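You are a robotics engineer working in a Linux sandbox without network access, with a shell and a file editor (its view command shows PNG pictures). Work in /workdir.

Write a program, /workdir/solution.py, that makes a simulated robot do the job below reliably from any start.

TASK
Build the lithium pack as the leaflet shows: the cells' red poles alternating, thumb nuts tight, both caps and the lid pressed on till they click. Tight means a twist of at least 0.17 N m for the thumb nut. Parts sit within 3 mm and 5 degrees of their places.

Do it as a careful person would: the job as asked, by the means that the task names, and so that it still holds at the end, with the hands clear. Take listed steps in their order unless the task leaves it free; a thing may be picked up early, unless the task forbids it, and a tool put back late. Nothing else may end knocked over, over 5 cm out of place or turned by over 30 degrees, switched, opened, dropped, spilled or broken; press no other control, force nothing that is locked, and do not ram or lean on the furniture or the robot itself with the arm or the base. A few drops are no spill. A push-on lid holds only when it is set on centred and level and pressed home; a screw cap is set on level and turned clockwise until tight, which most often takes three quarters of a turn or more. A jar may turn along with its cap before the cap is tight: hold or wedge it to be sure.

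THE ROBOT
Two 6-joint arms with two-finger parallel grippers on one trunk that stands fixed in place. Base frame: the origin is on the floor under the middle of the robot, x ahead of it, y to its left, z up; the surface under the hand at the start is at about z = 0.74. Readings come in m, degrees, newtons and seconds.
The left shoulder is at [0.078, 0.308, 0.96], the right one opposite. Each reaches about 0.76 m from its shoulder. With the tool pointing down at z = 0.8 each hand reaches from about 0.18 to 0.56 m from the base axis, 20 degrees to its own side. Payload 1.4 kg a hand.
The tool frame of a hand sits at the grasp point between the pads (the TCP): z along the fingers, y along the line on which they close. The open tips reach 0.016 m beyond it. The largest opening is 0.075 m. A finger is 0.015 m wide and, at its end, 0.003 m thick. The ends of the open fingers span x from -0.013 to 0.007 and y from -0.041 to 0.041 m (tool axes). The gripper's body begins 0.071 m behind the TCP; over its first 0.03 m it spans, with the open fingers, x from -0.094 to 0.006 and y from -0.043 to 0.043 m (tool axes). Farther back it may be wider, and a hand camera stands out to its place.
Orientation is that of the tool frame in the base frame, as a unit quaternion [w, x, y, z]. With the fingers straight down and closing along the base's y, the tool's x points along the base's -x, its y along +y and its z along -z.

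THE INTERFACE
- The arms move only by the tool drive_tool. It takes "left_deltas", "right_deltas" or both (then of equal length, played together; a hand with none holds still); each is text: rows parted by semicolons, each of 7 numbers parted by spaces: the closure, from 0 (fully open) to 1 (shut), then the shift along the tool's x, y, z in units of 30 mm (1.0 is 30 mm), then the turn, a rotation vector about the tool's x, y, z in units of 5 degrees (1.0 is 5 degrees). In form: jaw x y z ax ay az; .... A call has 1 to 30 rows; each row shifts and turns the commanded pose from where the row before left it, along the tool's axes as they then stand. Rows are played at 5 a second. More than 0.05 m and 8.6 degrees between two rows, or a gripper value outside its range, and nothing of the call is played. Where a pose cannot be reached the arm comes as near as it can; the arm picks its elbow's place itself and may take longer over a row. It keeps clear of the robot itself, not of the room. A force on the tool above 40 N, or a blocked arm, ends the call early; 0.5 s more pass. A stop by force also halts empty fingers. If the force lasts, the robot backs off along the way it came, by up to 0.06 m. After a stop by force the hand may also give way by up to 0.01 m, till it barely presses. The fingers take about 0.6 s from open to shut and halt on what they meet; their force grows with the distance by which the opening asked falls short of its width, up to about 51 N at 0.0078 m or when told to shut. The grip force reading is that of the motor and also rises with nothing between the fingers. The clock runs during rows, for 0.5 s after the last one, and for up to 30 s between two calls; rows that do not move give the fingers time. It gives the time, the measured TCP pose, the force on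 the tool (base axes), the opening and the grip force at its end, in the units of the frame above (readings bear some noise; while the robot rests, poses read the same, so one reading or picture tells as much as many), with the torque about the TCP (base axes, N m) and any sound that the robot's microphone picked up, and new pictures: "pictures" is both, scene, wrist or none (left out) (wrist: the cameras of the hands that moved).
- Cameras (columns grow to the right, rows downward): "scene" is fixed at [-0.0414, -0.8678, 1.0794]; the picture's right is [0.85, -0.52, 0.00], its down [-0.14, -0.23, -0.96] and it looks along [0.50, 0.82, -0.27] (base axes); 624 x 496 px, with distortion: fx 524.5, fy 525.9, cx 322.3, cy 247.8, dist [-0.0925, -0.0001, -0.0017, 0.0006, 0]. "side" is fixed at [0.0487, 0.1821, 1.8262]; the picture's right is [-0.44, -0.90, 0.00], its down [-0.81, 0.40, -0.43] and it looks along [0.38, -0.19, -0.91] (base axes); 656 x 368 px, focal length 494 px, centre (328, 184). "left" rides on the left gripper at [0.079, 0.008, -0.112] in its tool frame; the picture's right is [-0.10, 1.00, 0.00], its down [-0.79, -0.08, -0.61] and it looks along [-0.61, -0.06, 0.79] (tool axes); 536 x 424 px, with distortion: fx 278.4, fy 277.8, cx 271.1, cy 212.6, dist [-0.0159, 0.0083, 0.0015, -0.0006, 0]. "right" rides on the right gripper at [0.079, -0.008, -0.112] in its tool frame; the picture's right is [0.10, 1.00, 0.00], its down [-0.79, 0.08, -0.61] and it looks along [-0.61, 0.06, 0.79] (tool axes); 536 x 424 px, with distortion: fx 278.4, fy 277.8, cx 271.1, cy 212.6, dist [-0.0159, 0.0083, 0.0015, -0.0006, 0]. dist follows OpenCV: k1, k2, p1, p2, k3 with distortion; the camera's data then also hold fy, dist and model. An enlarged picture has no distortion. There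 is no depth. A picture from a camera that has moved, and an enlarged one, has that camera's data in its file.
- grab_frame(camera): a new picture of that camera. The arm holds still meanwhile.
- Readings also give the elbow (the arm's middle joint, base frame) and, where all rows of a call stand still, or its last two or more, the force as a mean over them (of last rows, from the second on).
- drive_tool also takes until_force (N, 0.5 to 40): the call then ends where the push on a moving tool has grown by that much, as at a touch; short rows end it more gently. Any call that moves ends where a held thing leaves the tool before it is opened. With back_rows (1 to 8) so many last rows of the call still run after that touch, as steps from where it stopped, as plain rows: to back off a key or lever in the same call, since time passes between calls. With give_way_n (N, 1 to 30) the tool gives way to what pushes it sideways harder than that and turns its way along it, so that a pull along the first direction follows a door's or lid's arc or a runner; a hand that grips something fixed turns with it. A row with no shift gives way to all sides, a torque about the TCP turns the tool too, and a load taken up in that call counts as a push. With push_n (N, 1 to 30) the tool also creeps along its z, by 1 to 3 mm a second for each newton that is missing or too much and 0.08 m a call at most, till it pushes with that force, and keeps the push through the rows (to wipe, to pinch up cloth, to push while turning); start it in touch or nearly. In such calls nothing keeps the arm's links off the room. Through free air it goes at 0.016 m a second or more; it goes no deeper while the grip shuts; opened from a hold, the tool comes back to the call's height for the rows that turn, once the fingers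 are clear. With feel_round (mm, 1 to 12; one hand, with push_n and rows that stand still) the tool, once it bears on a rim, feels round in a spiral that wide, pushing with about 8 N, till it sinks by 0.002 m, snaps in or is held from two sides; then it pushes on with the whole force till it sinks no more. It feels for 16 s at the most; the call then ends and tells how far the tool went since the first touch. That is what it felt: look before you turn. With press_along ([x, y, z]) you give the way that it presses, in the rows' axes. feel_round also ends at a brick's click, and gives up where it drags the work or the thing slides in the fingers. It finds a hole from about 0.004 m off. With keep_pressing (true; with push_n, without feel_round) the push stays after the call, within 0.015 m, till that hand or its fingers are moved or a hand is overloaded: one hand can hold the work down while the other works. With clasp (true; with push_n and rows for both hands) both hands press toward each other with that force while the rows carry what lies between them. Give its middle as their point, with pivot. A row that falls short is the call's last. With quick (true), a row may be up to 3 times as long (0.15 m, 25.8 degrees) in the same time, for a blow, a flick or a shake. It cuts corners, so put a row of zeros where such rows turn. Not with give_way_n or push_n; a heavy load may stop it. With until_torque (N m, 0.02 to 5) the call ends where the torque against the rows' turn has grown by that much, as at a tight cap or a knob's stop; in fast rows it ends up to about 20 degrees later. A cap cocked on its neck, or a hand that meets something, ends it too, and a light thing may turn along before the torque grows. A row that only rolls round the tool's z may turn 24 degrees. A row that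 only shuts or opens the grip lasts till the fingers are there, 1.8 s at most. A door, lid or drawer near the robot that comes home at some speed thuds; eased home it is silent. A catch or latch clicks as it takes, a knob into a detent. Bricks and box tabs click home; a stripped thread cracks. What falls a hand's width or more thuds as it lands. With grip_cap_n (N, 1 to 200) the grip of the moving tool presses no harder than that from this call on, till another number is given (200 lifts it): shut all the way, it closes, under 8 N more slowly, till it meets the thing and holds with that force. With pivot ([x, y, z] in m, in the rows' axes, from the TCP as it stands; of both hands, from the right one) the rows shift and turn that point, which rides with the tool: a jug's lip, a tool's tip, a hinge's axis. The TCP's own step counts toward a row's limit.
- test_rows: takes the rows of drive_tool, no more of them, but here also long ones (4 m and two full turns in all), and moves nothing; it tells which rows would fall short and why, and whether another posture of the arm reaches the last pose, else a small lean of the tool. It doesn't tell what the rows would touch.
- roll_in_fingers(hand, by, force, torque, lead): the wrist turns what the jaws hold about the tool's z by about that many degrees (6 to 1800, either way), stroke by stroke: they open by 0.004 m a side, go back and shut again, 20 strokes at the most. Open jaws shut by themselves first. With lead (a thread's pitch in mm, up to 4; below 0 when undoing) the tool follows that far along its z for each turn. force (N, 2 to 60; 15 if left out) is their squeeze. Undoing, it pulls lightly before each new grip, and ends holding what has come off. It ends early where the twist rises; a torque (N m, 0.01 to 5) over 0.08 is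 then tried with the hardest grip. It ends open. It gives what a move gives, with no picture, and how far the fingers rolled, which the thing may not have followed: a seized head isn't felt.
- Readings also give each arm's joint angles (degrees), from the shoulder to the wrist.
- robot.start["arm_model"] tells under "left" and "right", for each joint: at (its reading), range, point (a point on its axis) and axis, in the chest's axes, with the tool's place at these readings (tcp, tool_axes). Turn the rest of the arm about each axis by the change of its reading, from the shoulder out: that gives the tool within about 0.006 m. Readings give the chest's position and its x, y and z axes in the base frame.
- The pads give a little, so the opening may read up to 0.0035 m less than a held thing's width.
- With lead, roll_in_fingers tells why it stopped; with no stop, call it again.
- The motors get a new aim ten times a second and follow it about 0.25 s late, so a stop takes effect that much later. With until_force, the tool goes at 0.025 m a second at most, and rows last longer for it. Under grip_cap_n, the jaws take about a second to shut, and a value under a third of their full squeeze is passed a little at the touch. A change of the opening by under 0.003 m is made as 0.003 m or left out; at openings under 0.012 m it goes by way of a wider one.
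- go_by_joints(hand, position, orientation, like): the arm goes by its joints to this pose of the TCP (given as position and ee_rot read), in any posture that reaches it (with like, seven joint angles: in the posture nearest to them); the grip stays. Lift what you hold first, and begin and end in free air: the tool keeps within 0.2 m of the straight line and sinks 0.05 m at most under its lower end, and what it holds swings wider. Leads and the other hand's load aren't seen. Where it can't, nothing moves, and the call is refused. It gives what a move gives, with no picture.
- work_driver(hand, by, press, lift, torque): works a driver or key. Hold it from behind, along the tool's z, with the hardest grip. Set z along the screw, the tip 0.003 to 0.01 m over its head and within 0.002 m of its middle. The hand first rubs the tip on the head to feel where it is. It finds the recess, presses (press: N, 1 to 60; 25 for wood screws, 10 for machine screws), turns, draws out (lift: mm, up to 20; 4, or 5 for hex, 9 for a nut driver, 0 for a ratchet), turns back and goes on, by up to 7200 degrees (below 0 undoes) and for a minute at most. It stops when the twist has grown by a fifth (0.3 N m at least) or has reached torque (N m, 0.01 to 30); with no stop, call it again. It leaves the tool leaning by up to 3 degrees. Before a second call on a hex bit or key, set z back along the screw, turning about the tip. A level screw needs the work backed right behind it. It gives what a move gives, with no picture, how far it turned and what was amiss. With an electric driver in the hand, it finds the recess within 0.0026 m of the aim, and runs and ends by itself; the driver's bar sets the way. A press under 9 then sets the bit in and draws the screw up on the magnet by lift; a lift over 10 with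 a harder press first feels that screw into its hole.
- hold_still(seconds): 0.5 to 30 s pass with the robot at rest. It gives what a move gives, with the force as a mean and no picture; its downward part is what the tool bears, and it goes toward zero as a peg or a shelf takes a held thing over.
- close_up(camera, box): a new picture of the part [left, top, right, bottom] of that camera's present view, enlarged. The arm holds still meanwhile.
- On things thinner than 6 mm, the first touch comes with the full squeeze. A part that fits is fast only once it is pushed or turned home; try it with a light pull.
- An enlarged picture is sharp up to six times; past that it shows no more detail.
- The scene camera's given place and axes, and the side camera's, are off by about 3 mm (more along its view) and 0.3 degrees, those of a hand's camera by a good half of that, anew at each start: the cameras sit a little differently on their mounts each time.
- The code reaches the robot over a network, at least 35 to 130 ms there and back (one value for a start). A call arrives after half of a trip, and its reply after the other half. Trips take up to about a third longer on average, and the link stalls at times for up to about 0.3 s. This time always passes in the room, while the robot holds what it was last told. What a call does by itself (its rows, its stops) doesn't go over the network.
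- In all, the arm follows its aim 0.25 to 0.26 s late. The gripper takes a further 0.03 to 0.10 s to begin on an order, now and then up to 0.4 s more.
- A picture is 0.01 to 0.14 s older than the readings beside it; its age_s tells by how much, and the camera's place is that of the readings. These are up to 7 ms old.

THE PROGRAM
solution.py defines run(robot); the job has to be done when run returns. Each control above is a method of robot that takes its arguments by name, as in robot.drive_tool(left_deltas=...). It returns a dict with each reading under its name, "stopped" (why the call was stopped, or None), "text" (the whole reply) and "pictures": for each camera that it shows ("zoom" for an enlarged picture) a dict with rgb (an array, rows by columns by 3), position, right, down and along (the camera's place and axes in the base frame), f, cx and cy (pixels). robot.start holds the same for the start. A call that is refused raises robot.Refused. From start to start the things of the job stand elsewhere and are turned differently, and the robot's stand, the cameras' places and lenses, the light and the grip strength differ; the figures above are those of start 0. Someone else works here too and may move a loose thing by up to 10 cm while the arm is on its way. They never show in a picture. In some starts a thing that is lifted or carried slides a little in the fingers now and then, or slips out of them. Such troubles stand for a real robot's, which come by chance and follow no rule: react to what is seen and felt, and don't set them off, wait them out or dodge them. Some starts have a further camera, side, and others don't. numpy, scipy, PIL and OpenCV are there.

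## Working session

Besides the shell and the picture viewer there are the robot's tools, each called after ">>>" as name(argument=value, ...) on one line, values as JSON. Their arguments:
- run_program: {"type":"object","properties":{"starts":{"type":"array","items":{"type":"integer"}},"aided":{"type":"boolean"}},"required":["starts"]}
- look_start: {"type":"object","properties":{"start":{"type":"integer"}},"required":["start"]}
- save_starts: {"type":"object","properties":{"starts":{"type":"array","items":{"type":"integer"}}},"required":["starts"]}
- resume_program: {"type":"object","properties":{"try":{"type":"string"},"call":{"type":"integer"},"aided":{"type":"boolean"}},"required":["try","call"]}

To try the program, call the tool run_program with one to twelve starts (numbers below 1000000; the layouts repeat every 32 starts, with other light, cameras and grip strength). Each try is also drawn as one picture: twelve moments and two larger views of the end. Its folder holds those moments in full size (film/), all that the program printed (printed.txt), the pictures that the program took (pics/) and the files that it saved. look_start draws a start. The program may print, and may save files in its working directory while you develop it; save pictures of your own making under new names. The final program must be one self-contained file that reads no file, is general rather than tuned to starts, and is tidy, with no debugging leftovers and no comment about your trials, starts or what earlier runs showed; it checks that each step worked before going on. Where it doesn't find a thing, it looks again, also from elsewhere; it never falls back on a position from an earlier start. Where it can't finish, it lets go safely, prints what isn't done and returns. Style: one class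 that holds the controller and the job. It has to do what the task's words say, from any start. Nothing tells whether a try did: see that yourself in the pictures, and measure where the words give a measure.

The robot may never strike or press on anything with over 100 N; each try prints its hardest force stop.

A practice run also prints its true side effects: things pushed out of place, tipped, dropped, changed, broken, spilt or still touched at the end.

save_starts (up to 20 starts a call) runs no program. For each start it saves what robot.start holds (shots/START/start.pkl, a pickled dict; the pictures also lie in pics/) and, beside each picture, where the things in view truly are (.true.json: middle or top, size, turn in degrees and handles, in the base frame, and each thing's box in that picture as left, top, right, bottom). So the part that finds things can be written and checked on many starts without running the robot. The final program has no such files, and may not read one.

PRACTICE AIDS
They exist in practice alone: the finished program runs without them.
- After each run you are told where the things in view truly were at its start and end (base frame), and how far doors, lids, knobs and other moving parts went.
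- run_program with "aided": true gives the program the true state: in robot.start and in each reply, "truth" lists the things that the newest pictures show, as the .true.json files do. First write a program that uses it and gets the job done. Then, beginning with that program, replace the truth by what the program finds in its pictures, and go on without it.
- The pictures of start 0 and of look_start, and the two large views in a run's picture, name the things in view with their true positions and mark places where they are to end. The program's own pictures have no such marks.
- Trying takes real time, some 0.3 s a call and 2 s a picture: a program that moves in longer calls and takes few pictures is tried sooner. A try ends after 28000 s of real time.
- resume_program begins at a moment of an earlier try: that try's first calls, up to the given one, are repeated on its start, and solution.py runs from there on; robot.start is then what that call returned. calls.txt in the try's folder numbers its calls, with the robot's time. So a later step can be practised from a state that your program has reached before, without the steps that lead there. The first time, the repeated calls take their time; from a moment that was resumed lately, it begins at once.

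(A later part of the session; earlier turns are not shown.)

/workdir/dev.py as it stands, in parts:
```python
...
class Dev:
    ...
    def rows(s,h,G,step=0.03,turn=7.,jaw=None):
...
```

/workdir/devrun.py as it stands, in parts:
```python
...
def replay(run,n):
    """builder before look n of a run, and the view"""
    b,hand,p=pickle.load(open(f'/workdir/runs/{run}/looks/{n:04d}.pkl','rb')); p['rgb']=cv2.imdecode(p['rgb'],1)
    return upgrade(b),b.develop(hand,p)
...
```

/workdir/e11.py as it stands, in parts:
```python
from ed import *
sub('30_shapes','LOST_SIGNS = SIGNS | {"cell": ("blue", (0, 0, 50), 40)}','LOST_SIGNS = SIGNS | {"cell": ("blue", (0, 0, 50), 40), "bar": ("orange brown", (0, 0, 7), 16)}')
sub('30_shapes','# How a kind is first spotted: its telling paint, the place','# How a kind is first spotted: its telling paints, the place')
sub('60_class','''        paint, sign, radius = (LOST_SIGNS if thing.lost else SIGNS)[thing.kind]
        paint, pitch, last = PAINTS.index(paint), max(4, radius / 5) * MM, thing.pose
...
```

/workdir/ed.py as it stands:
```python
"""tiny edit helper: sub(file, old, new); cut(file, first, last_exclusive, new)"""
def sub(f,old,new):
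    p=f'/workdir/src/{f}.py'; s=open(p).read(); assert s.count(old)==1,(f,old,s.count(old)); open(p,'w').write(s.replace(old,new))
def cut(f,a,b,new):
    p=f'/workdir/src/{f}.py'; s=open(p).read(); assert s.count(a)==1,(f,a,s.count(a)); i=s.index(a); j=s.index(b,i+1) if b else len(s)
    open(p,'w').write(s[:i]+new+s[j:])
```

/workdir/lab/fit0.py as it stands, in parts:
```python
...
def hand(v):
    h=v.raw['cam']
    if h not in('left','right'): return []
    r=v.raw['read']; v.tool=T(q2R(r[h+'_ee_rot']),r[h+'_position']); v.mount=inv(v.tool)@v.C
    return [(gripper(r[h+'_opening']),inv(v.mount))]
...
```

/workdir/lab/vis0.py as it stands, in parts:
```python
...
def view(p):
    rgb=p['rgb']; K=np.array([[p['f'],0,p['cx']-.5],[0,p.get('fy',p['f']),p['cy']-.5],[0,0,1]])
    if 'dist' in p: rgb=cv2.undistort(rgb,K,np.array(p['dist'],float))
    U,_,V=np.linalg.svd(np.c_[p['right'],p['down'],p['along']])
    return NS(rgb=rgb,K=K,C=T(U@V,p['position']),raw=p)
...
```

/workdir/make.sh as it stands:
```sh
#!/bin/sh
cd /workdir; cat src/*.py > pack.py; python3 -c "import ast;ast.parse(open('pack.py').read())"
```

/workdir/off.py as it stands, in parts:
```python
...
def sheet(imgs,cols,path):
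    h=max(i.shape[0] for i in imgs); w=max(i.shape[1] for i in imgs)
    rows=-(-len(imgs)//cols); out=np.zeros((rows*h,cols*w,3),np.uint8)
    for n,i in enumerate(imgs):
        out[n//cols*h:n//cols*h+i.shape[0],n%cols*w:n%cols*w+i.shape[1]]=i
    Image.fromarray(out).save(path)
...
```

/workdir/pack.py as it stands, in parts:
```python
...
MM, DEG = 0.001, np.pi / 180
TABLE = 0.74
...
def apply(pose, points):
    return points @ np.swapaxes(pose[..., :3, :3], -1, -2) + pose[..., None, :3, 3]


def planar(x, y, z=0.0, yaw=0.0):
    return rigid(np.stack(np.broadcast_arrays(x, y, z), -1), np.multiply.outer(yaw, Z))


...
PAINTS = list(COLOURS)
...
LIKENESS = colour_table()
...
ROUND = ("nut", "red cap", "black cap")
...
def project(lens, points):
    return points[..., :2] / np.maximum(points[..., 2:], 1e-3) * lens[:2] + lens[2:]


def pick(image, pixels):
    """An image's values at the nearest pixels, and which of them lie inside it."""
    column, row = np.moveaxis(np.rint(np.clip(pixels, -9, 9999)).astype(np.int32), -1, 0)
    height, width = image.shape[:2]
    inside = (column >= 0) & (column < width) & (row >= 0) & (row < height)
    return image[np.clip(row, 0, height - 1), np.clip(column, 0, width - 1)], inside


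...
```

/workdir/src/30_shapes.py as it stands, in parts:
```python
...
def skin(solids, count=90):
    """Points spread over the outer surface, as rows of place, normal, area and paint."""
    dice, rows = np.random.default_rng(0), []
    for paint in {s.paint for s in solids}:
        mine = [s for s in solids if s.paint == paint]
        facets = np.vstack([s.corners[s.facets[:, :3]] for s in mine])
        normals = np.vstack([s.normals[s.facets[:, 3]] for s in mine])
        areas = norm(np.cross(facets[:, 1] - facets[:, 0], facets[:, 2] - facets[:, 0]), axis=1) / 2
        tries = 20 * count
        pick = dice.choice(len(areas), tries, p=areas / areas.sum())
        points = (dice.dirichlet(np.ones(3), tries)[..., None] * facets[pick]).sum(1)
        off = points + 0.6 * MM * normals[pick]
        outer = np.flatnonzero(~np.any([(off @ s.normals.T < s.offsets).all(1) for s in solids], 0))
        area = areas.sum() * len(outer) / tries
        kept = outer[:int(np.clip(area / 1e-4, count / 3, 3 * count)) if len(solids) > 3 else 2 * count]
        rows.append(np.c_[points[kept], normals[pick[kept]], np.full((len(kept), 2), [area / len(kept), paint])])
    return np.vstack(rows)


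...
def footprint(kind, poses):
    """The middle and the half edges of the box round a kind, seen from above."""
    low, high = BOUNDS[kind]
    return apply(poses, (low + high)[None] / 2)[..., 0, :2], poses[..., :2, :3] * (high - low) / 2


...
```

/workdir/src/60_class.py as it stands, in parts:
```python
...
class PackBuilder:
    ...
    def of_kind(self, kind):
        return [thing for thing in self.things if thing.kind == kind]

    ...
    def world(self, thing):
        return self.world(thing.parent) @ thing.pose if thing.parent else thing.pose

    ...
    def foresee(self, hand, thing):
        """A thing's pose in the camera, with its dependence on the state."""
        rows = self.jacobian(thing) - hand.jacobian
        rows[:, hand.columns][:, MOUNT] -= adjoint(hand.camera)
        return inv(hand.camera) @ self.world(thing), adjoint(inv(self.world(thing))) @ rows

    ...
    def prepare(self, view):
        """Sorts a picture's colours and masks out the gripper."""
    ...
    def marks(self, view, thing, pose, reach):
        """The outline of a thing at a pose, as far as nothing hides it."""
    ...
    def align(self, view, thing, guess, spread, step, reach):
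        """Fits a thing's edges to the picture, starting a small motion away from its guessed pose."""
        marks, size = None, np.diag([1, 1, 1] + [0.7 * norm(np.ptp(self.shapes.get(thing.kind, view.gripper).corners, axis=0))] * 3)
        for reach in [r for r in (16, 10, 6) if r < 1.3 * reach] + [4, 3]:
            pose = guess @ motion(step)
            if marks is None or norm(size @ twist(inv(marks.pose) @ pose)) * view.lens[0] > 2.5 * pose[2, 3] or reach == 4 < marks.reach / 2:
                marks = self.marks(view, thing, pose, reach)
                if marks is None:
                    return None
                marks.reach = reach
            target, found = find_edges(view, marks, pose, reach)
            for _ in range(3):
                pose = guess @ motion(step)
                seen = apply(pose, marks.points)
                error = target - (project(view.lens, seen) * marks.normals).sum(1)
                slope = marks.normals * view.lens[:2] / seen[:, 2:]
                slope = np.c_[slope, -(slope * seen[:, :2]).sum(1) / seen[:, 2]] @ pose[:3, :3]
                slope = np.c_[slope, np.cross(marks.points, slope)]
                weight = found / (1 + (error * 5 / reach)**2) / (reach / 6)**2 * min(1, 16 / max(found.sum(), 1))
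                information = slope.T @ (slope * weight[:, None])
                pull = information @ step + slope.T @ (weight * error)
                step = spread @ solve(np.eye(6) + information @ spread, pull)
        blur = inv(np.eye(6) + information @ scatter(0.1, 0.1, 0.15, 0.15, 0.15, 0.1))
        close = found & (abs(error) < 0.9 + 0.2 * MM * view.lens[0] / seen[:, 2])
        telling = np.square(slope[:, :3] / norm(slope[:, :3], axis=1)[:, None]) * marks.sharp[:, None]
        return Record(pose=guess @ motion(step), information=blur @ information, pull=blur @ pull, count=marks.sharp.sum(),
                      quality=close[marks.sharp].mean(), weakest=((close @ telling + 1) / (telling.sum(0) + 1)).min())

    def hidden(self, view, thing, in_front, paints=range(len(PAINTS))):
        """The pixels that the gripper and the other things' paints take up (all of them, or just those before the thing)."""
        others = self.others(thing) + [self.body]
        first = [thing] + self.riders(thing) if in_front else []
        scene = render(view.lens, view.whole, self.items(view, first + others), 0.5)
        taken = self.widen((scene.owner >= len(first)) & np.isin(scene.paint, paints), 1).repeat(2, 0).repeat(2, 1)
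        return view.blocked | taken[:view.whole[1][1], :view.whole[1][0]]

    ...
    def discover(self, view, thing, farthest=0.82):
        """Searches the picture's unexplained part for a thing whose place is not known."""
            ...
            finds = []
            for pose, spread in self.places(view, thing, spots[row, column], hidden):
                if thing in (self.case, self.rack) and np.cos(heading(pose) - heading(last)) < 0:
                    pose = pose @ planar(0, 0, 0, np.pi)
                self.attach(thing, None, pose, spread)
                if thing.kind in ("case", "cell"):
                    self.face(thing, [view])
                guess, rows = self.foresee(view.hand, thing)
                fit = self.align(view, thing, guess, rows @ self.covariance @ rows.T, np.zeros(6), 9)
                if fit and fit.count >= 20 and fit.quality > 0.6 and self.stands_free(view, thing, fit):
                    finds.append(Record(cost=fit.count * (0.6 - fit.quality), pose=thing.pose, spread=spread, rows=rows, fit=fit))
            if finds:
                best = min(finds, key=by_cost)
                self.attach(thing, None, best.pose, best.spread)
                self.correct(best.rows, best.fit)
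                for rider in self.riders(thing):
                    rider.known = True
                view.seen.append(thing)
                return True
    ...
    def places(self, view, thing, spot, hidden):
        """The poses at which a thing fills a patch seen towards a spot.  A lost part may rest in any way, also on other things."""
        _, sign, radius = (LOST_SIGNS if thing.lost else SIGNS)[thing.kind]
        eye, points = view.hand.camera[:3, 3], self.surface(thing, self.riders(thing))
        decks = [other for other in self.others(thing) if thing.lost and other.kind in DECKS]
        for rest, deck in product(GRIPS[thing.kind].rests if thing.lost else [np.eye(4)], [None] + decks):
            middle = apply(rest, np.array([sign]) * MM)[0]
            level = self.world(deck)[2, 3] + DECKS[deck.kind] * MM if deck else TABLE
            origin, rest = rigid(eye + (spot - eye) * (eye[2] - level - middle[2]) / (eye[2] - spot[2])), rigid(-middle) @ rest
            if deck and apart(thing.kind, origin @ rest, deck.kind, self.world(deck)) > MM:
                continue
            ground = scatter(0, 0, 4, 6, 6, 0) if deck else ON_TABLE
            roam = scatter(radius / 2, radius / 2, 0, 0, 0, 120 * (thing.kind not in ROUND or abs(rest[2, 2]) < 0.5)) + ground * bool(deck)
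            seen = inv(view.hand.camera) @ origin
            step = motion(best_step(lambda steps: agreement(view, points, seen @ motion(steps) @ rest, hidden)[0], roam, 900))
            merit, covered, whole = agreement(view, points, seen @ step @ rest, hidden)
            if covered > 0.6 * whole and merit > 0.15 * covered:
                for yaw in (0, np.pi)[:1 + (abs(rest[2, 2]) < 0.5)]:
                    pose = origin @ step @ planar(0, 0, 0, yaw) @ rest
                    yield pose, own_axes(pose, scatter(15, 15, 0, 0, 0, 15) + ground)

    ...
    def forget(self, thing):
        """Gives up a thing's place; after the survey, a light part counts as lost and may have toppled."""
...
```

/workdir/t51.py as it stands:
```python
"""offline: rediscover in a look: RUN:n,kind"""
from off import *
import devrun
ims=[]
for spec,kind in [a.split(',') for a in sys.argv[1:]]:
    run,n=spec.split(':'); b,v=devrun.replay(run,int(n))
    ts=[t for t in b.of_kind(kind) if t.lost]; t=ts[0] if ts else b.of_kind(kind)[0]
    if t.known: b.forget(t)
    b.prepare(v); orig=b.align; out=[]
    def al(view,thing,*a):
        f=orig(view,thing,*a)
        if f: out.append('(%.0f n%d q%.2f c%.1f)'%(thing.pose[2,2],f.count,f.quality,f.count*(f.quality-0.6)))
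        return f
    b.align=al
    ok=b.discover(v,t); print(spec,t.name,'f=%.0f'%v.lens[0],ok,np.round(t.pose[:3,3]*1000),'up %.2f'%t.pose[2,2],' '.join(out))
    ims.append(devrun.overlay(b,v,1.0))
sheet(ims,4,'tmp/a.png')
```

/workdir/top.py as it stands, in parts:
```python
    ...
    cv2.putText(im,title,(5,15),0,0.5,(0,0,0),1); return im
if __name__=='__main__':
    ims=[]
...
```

View /workdir/tmp/a.png

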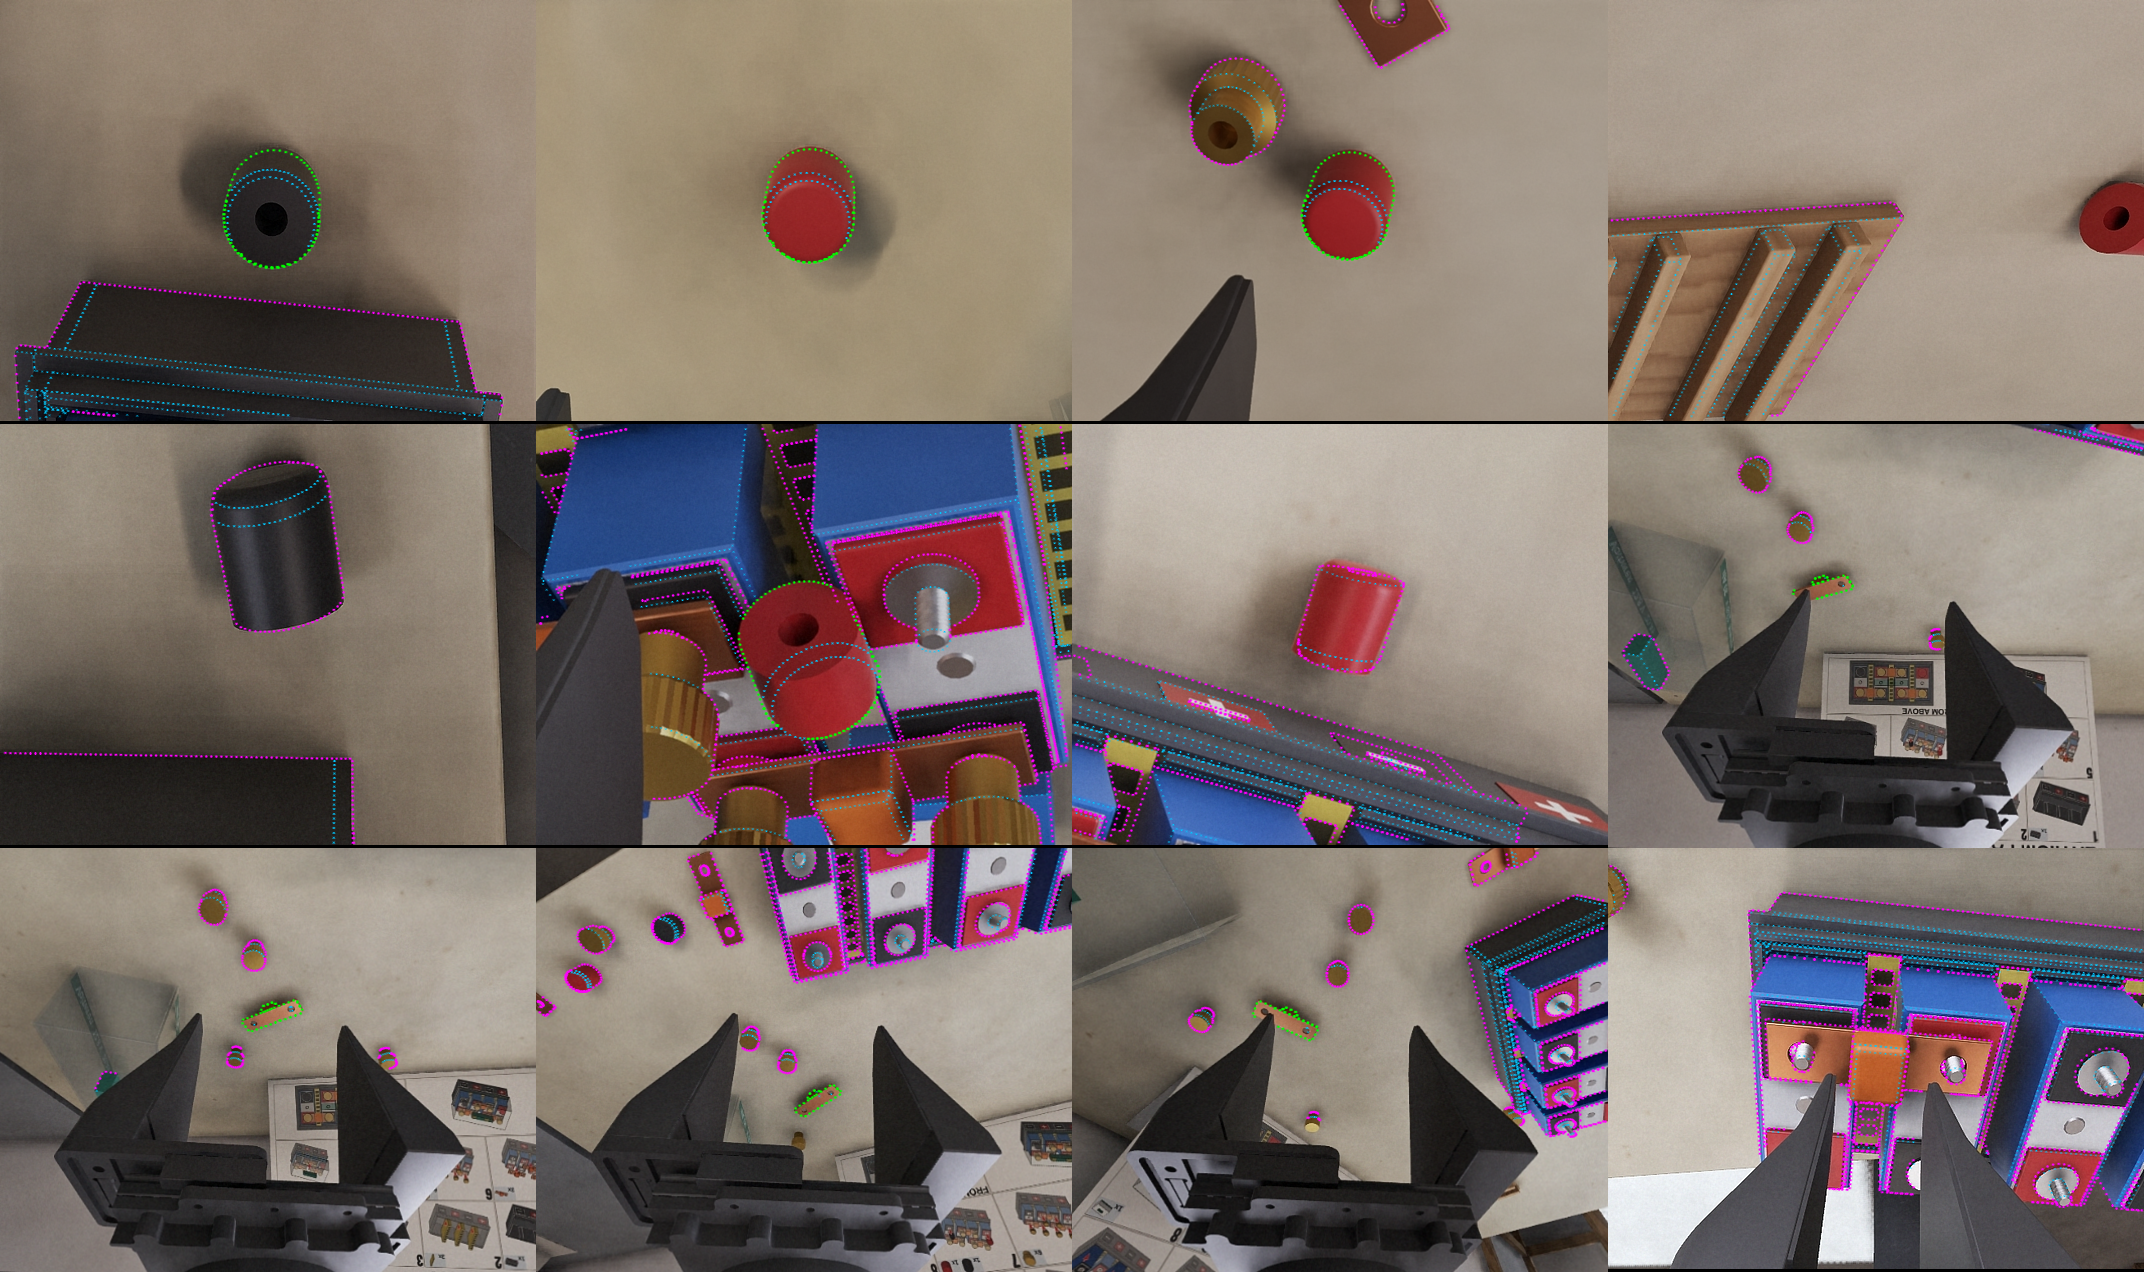

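```bash
cd /workdir && cat > t52.py <<'EOF'
from off import *
import devrun
ims=[]
for spec,kind in [a.split(',') for a in sys.argv[1:]]:
    run,n=spec.split(':'); b,v=devrun.replay(run,int(n))
    ts=[t for t in b.of_kind(kind) if t.lost]; t=ts[0] if ts else b.of_kind(kind)[0]
    if t.known: b.forget(t)
    b.prepare(v); orig=b.align
    def al(view,thing,guess,*a):
        f=orig(view,thing,guess,*a)
        if f:
            im=view.raw.copy()
            for pose,col in ((guess,(255,255,0)),(f.pose,(0,255,0))):
                m=b.marks(view,thing,pose,1)
                if m is None: continue
                for (x,y),s in zip(project(view.lens,apply(pose,m.points)),m.sharp): cv2.circle(im,(int(x*16),int(y*16)),12 if s else 4,col,-1,16,4)
            c=project(view.lens,guess[:3,3]).astype(int); c=np.clip(c,110,np.array([426,314]))
            im=im[c[1]-110:c[1]+110,c[0]-110:c[0]+110].copy(); cv2.putText(im,'%.0f n%d q%.2f'%(thing.pose[2,2],f.count,f.quality),(3,14),0,0.5,(0,255,255),1); ims.append(im)
        return f
    b.align=al
    ok=b.discover(v,t)
sheet(ims,8,'tmp/a.png')
EOF
python3 t52.py "032_start32:1340,black cap" "032_start36:695,red cap" "032_start33:855,red cap"
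```

```text
(no output)
```

View /workdir/tmp/a.png

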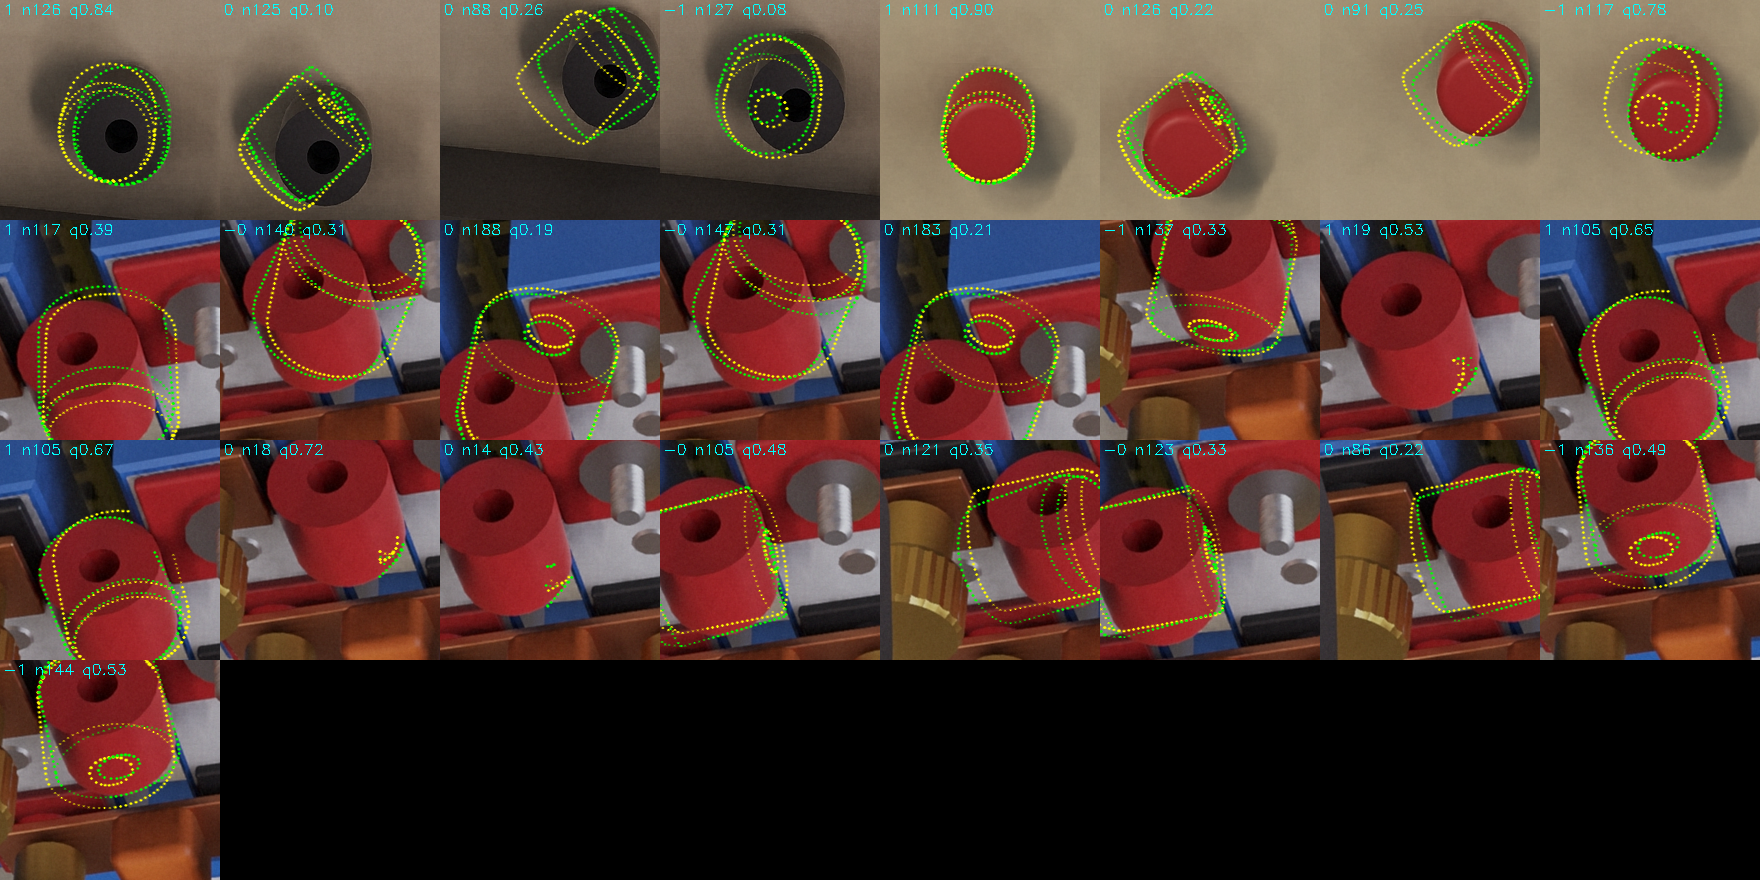

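```bash
cd /workdir && cat > e12.py <<'EOF'
from ed import *
sub('30_shapes','if len(solids) > 3 else 2 * count]','if len(solids) > 4 else 2 * count]')
sub('60_class','''                fit = self.align(view, thing, guess, rows @ self.covariance @ rows.T, np.zeros(6), 9)
                if fit and fit.count >= 20''','''                fit = self.align(view, thing, guess, rows @ self.covariance @ rows.T, np.zeros(6), view.lens[0] / 30)
                if fit and fit.count >= 20''')
sub('60_class','''                for yaw in (0, np.pi)[:1 + (abs(rest[2, 2]) < 0.5)]:
                    pose = origin @ step @ planar(0, 0, 0, yaw) @ rest''','''                for yaw in (0, 180, 90, -90)[:1 if abs(rest[2, 2]) > 0.5 else 4 if thing.kind in ROUND else 2]:
                    pose = origin @ step @ planar(0, 0, 0, yaw * DEG) @ rest''')
EOF
python3 e12.py; ./make.sh; python3 t52.py "032_start32:1340,black cap" "032_start36:695,red cap" "032_start33:855,red cap"; python3 t51.py "032_start32:1340,black cap" "032_start36:695,red cap" "032_start37:1087,red cap"  "032_start35:1183,black cap" "032_start33:855,red cap" "032_start33:1015,red cap"; python3 t52.py "032_start32:1340,black cap" "032_start36:695,red cap" "032_start33:855,red cap"
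```

```text
032_start32:1340 black cap 20 f=1134 True [ 327. -174.  740.] up 1.00 (1 n120 q0.84 c29.0) (0 n89 q0.29 c-27.4) (0 n126 q0.27 c-41.6) (0 n119 q0.20 c-47.4) (0 n87 q0.21 c-34.2) (-1 n126 q0.83 c28.4)
032_start36:695 red cap 19 f=1137 True [ 335. -210.  740.] up 1.00 (1 n111 q0.90 c33.4) (0 n128 q0.28 c-40.8) (0 n93 q0.30 c-27.8) (0 n106 q0.25 c-37.6) (0 n81 q0.21 c-31.6) (-1 n112 q0.78 c19.8)
032_start37:1087 red cap 19 f=1139 True [ 463. -315.  740.] up 1.00 (1 n112 q0.86 c28.8) (0 n117 q0.51 c-10.2) (0 n91 q0.45 c-13.6) (0 n74 q0.39 c-15.4) (0 n76 q0.34 c-19.6) (-1 n134 q0.72 c15.6)
032_start35:1183 black cap 20 f=1138 True [ 283. -123.  751.] up -0.00 (1 n167 q0.35 c-42.2) (0 n121 q0.79 c22.4) (0 n166 q0.36 c-40.6) (0 n134 q0.49 c-14.4) (0 n108 q0.24 c-38.8) (-1 n181 q0.18 c-76.6)
032_start33:855 red cap 19 f=1153 True [285. 152. 858.] up -0.09 (1 n120 q0.49 c-13.0) (0 n121 q0.90 c36.4) (-0 n151 q0.91 c46.4) (0 n129 q0.27 c-42.4) (-0 n79 q0.24 c-28.4) (0 n116 q0.89 c33.4) (-0 n157 q0.91 c48.8) (0 n101 q0.29 c-31.6) (-0 n86 q0.35 c-21.6) (-1 n144 q0.55 c-7.4)
032_start33:1015 red cap 19 f=1136 True [294. 159. 751.] up 0.00 (1 n116 q0.34 c-29.6) (0 n104 q0.56 c-4.4) (0 n81 q0.72 c9.4) (0 n125 q0.49 c-14.0) (0 n96 q0.38 c-21.6) (-1 n123 q0.25 c-42.8)
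```

View /workdir/tmp/a.png

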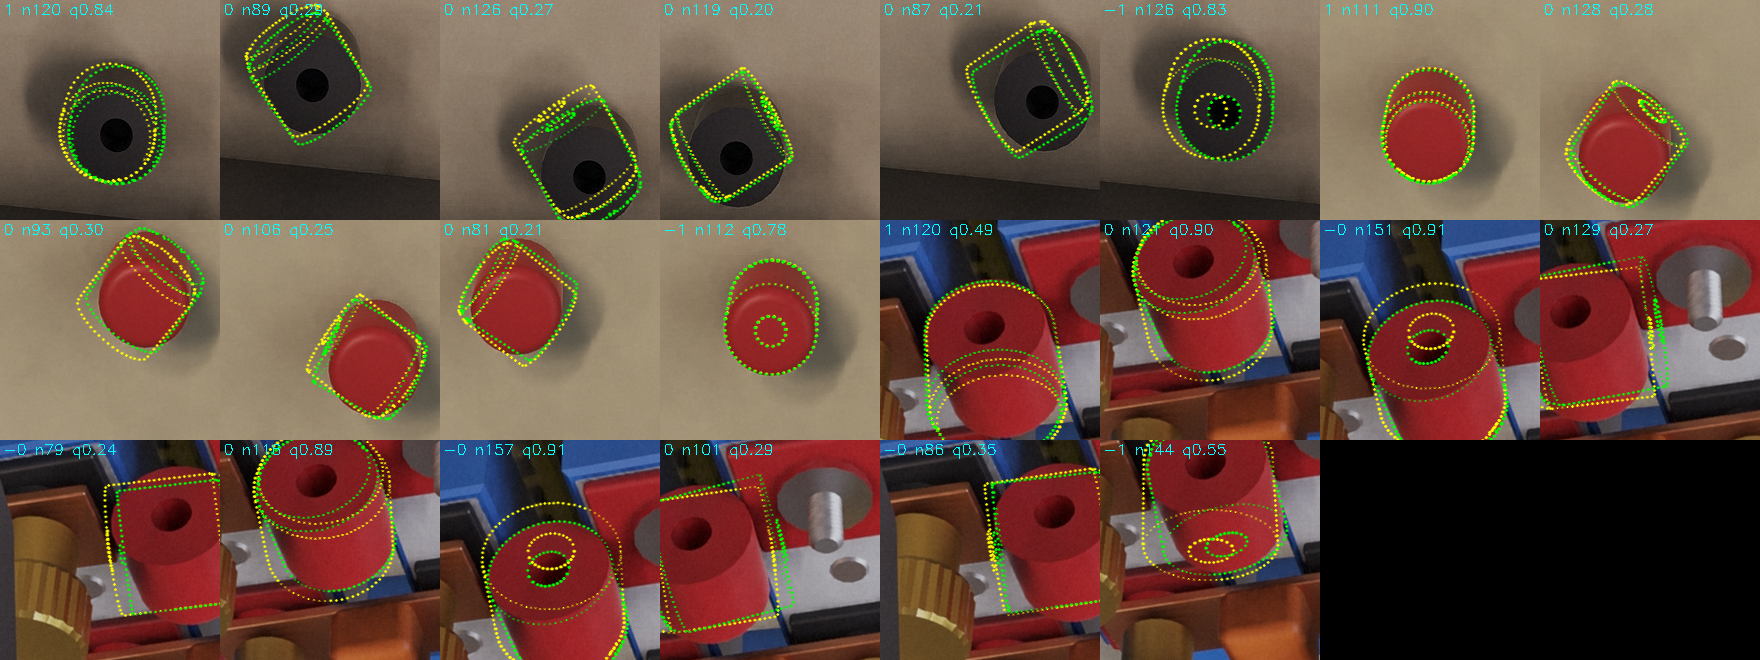

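```bash
cd /workdir && cat > e13.py <<'EOF'
from ed import *
sub('60_class','''count=marks.sharp.sum(),
                      quality''','''count=marks.sharp.sum(),
                      length=len(np.unique(project(view.lens, seen[marks.sharp]) // 8, axis=0)),
                      quality''')
sub('60_class','cost=fit.count * (0.6 - fit.quality)','cost=fit.length * (0.6 - fit.quality)')
EOF
python3 e13.py; ./make.sh; sed -i 's/f.count\*(f.quality-0.6)/f.length*(f.quality-0.6)/' t51.py; python3 t51.py "032_start32:1340,black cap" "032_start36:695,red cap" "032_start37:1087,red cap"  "032_start35:1183,black cap" "032_start33:855,red cap" "032_start33:1015,red cap" 032_start35:531,bar 032_start35:540,bar
cat > t53.py <<'EOF'
"""offline: all zoom looks of the runs; what was decided then vs now"""
from off import *
import devrun
from multiprocessing import Pool
def one(a):
    run,n=a; b,v=devrun.replay(run,n)
    if v.lens[0]<300: return None
    pb,pv=devrun.replay(run,max(m for m in looks(run) if m<n))
    c=[(norm(project(v.lens,b.foresee(v.hand,t)[0][:3,3])-[268,212]),t) for t in b.things if t.lost and t.known]
    if not c: return None
    t=min(c,key=lambda x:x[0])[1]; b.forget(t); b.prepare(v); ok=b.discover(v,t)
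    im=v.raw.copy()
    if ok:
        pose=inv(v.hand.camera)@b.world(t); m=b.marks(v,t,pose,1)
        if m is not None:
            for (x,y),s in zip(project(v.lens,apply(pose,m.points)),m.sharp): cv2.circle(im,(int(x*16),int(y*16)),20 if s else 12,(0,255,0) if s else (0,255,255),-1,16,4)
    r=110 if t.kind in ROUND else 200
    im=cv2.resize(im[212-r:212+r,268-r:268+r],(170,170),interpolation=cv2.INTER_AREA); cv2.putText(im,f'{run[-2:]}:{n} '+(f'{t.pose[2,2]:.0f}' if ok else 'NO '+t.kind),(2,12),0,0.45,(255,255,0),1); return im
def looks(run): return sorted(int(f[:-4]) for f in os.listdir(f'runs/{run}/looks'))
if __name__=='__main__':
    jobs=[]
    for run in sys.argv[1:]:
        L=looks(run); jobs+=[(run,n) for m,n in zip(L,L[1:]) if n==m+1]
    print(len(jobs))
    with Pool(2) as p: ims=[i for i in p.map(one,jobs,4) if i is not None]
    print(len(ims)); sheet(ims[:96],12,'tmp/a.png')
    if len(ims)>96: sheet(ims[96:192],12,'tmp/b.png')
EOF
time python3 t53.py 032_start3{2,3,4,5,6,7,8,9}
```

```text
032_start32:1340 black cap 20 f=1134 True [ 327. -175.  762.] up -1.00 (1 n120 q0.84 c11.4) (0 n89 q0.29 c-17.2) (0 n126 q0.27 c-19.1) (0 n119 q0.20 c-20.7) (0 n87 q0.21 c-21.2) (-1 n126 q0.83 c13.5)
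032_start36:695 red cap 19 f=1137 True [ 335. -210.  740.] up 1.00 (1 n111 q0.90 c12.6) (0 n128 q0.28 c-18.2) (0 n93 q0.30 c-14.6) (0 n106 q0.25 c-16.3) (0 n81 q0.21 c-19.9) (-1 n112 q0.78 c10.1)
032_start37:1087 red cap 19 f=1139 True [ 463. -315.  740.] up 1.00 (1 n112 q0.86 c11.3) (0 n117 q0.51 c-4.5) (0 n91 q0.45 c-6.7) (0 n74 q0.39 c-9.6) (0 n76 q0.34 c-11.1) (-1 n134 q0.72 c6.8)
032_start35:1183 black cap 20 f=1138 True [ 283. -123.  751.] up -0.00 (1 n167 q0.35 c-16.2) (0 n121 q0.79 c11.8) (0 n166 q0.36 c-19.1) (0 n134 q0.49 c-7.3) (0 n108 q0.24 c-23.4) (-1 n181 q0.18 c-31.3)
032_start33:855 red cap 19 f=1153 True [284. 152. 857.] up -0.07 (1 n120 q0.49 c-6.1) (0 n121 q0.90 c16.5) (-0 n151 q0.91 c21.5) (0 n129 q0.27 c-19.4) (-0 n79 q0.24 c-18.0) (0 n116 q0.89 c15.3) (-0 n157 q0.91 c21.1) (0 n101 q0.29 c-16.6) (-0 n86 q0.35 c-12.6) (-1 n144 q0.55 c-3.3)
032_start33:1015 red cap 19 f=1136 True [294. 159. 751.] up 0.00 (1 n116 q0.34 c-10.7) (0 n104 q0.56 c-1.9) (0 n81 q0.72 c5.5) (0 n125 q0.49 c-5.7) (0 n96 q0.38 c-10.8) (-1 n123 q0.25 c-18.8)
032_start35:531 bar 11 f=278 True [ 566. -158.  754.] up -1.00 (1 n57 q0.49 c-2.4) (0 n40 q0.35 c-4.5) (0 n53 q0.53 c-1.1) (-1 n32 q1.00 c5.6)
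032_start35:540 bar 11 f=278 True [ 567. -155.  754.] up -1.00 (1 n62 q0.69 c1.9) (0 n39 q0.41 c-4.0) (0 n52 q0.42 c-3.4) (-1 n45 q0.87 c4.8)
363
266
real	1m22.062s
user	2m24.959s
sys	0m3.527s
```

View /workdir/tmp/a.png

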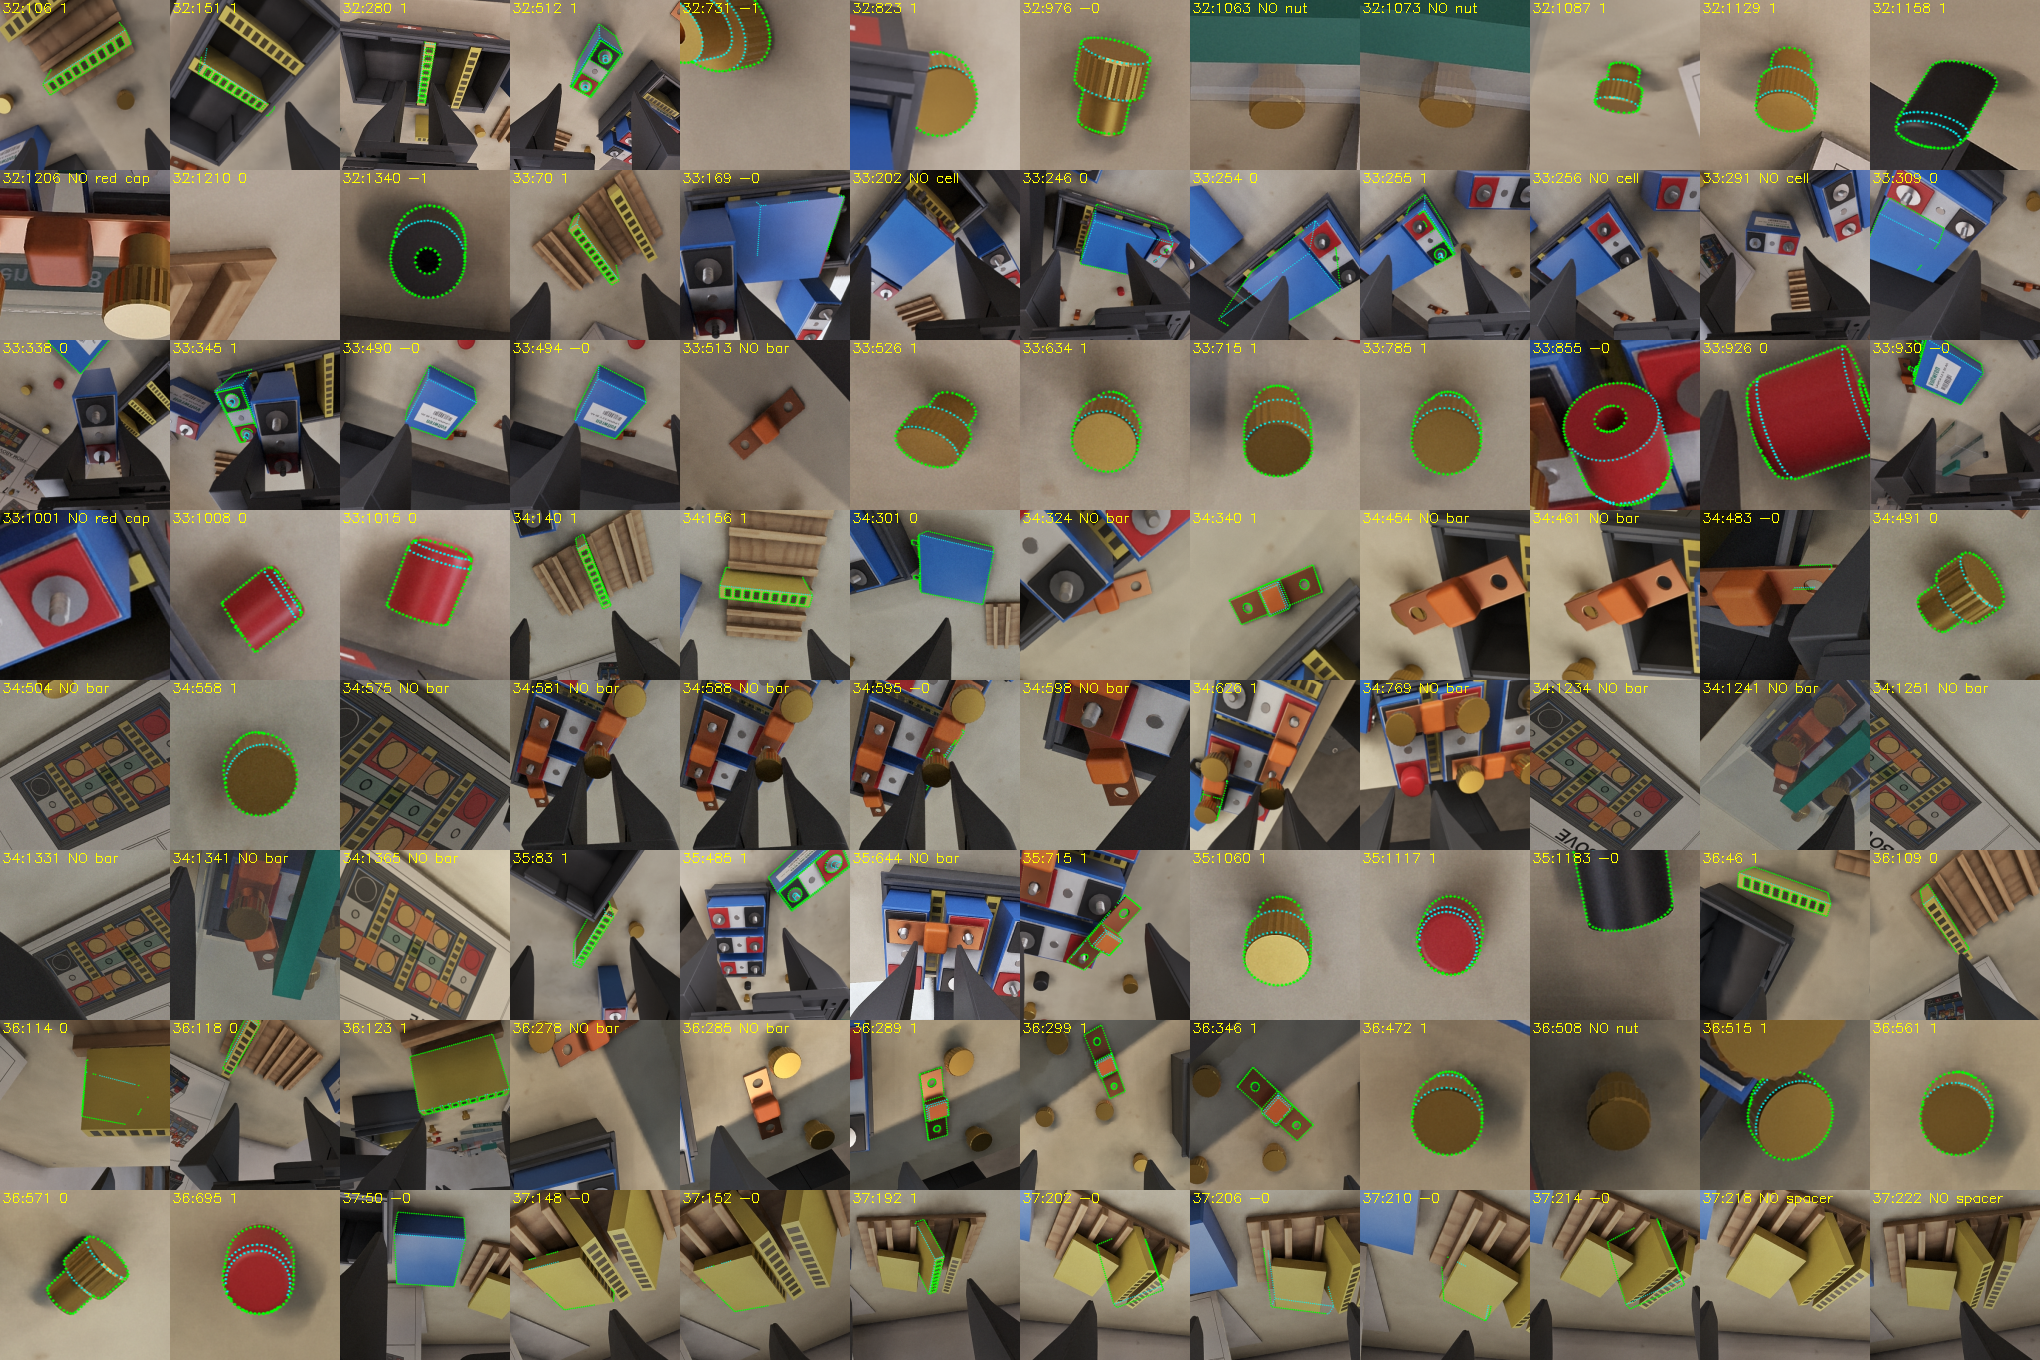

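```bash
cd /workdir && cat > t54.py <<'EOF'
from off import *
import devrun
for spec,kind in [a.split(',') for a in sys.argv[1:]]:
    run,n=spec.split(':'); b,v=devrun.replay(run,int(n))
    t=[t for t in b.of_kind(kind) if t.lost][0]
    b.forget(t); b.prepare(v); orig=b.align; sf=b.stands_free
    def al(view,thing,*a):
        f=orig(view,thing,*a)
        if f:
            middle = planar(*footprint(thing.kind, view.hand.camera @ f.pose)[0], TABLE, np.arange(40) * 9 * DEG)
            ring = apply(inv(view.hand.camera) @ middle, np.array([[0.016, 0, 0], [0.022, 0, 0]]))
            shade, inside = pick(np.where(b.hidden(view, None, False), -1, view.shades), project(view.lens, ring))
            shade = shade[inside & (shade >= 0)]
            print('  ',spec,'(%.0f n%d q%.2f)'%(thing.pose[2,2],f.count,f.quality),len(shade),np.round(LIKENESS[shade].mean(0),2).tolist() if len(shade) else '', np.round(thing.pose[:3,3],2).tolist())
        return f
    b.align=al
    print(spec,b.discover(v,t))
print(PAINTS)
EOF
python3 t54.py 032_start33:513,bar 032_start36:285,bar 032_start36:508,nut 032_start34:504,bar 032_start34:1365,bar 2>&1 | cut -c1-200 | head -60
```

```text
   032_start33:513 (1 n253 q0.60) 44 [0.949999988079071, 0.009999999776482582, 0.019999999552965164, 0.15000000596046448, 0.019999999552965164, 0.009999999776482582, 0.0, 0.12999999523162842, 0.029999
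   032_start33:513 (0 n170 q0.25) 61 [0.7200000286102295, 0.009999999776482582, 0.029999999329447746, 0.1599999964237213, 0.019999999552965164, 0.23000000417232513, 0.009999999776482582, 0.17000000178
   032_start33:513 (0 n129 q0.34) 58 [0.7300000190734863, 0.009999999776482582, 0.019999999552965164, 0.10999999940395355, 0.019999999552965164, 0.20000000298023224, 0.07000000029802322, 0.11999999731
   032_start33:513 (-1 n197 q0.46) 40 [0.8199999928474426, 0.009999999776482582, 0.009999999776482582, 0.05000000074505806, 0.019999999552965164, 0.09000000357627869, 0.10000000149011612, 0.0599999986
032_start33:513 False
   032_start36:285 (1 n235 q0.59) 43 [0.7099999785423279, 0.03999999910593033, 0.019999999552965164, 0.3400000035762787, 0.029999999329447746, 0.009999999776482582, 0.0, 0.36000001430511475, 0.0599999
   032_start36:285 (0 n159 q0.25) 60 [0.5, 0.05000000074505806, 0.05000000074505806, 0.2800000011920929, 0.12999999523162842, 0.2199999988079071, 0.03999999910593033, 0.28999999165534973, 0.0399999991
   032_start36:285 (0 n110 q0.33) 58 [0.47999998927116394, 0.05000000074505806, 0.03999999910593033, 0.27000001072883606, 0.07999999821186066, 0.2199999988079071, 0.05000000074505806, 0.30000001192092
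   032_start36:285 (-1 n155 q0.33) 44 [0.5, 0.10000000149011612, 0.029999999329447746, 0.5400000214576721, 0.019999999552965164, 0.05000000074505806, 0.0, 0.49000000953674316, 0.10000000149011612, 0.5
032_start36:285 False
   032_start36:508 (1 n59 q0.81) 62 [0.5799999833106995, 0.029999999329447746, 0.019999999552965164, 0.7799999713897705, 0.019999999552965164, 0.009999999776482582, 0.0, 0.27000001072883606, 0.2700000
   032_start36:508 (0 n64 q0.27) 66 [0.49000000953674316, 0.019999999552965164, 0.019999999552965164, 0.7699999809265137, 0.03999999910593033, 0.009999999776482582, 0.0, 0.27000001072883606, 0.1899999
   032_start36:508 (0 n68 q0.46) 63 [0.5899999737739563, 0.029999999329447746, 0.019999999552965164, 0.7300000190734863, 0.029999999329447746, 0.009999999776482582, 0.0, 0.25999999046325684, 0.1899999
   032_start36:508 (0 n73 q0.18) 67 [0.5299999713897705, 0.019999999552965164, 0.019999999552965164, 0.6899999976158142, 0.10000000149011612, 0.009999999776482582, 0.0, 0.23000000417232513, 0.18999999
   032_start36:508 (0 n78 q0.17) 67 [0.4699999988079071, 0.019999999552965164, 0.019999999552965164, 0.7400000095367432, 0.11999999731779099, 0.009999999776482582, 0.0, 0.25999999046325684, 0.20000000
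   032_start36:508 (-1 n59 q0.29) 66 [0.5199999809265137, 0.019999999552965164, 0.019999999552965164, 0.75, 0.029999999329447746, 0.0, 0.0, 0.25, 0.10999999940395355, 0.75] [0.4, 0.05, 0.76]
032_start36:508 False
   032_start34:504 (1 n185 q0.37) 32 [0.07999999821186066, 0.07000000029802322, 0.07999999821186066, 0.44999998807907104, 0.28999999165534973, 0.1899999976158142, 0.0, 0.07000000029802322, 0.109999999
   032_start34:504 (0 n115 q0.38) 22 [0.17000000178813934, 0.009999999776482582, 0.009999999776482582, 0.9100000262260437, 0.10000000149011612, 0.009999999776482582, 0.0, 0.10999999940395355, 0.109999
   032_start34:504 (0 n216 q0.33) 49 [0.27000001072883606, 0.09000000357627869, 0.05999999865889549, 0.6600000262260437, 0.05999999865889549, 0.07000000029802322, 0.0, 0.1899999976158142, 0.1000000014
   032_start34:504 (-1 n153 q0.32) 48 [0.23000000417232513, 0.07000000029802322, 0.03999999910593033, 0.6800000071525574, 0.23999999463558197, 0.05999999865889549, 0.0, 0.10000000149011612, 0.11999999
032_start34:504 False
   032_start34:1365 (-1 n135 q0.32) 36 [0.5199999809265137, 0.07000000029802322, 0.05000000074505806, 0.6000000238418579, 0.15000000596046448, 0.03999999910593033, 0.0, 0.23000000417232513, 0.11999999
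032_start34:1365 False
['table', 'blue', 'red', 'dark', 'yellow', 'brown', 'orange', 'white', 'green', 'hole']
```

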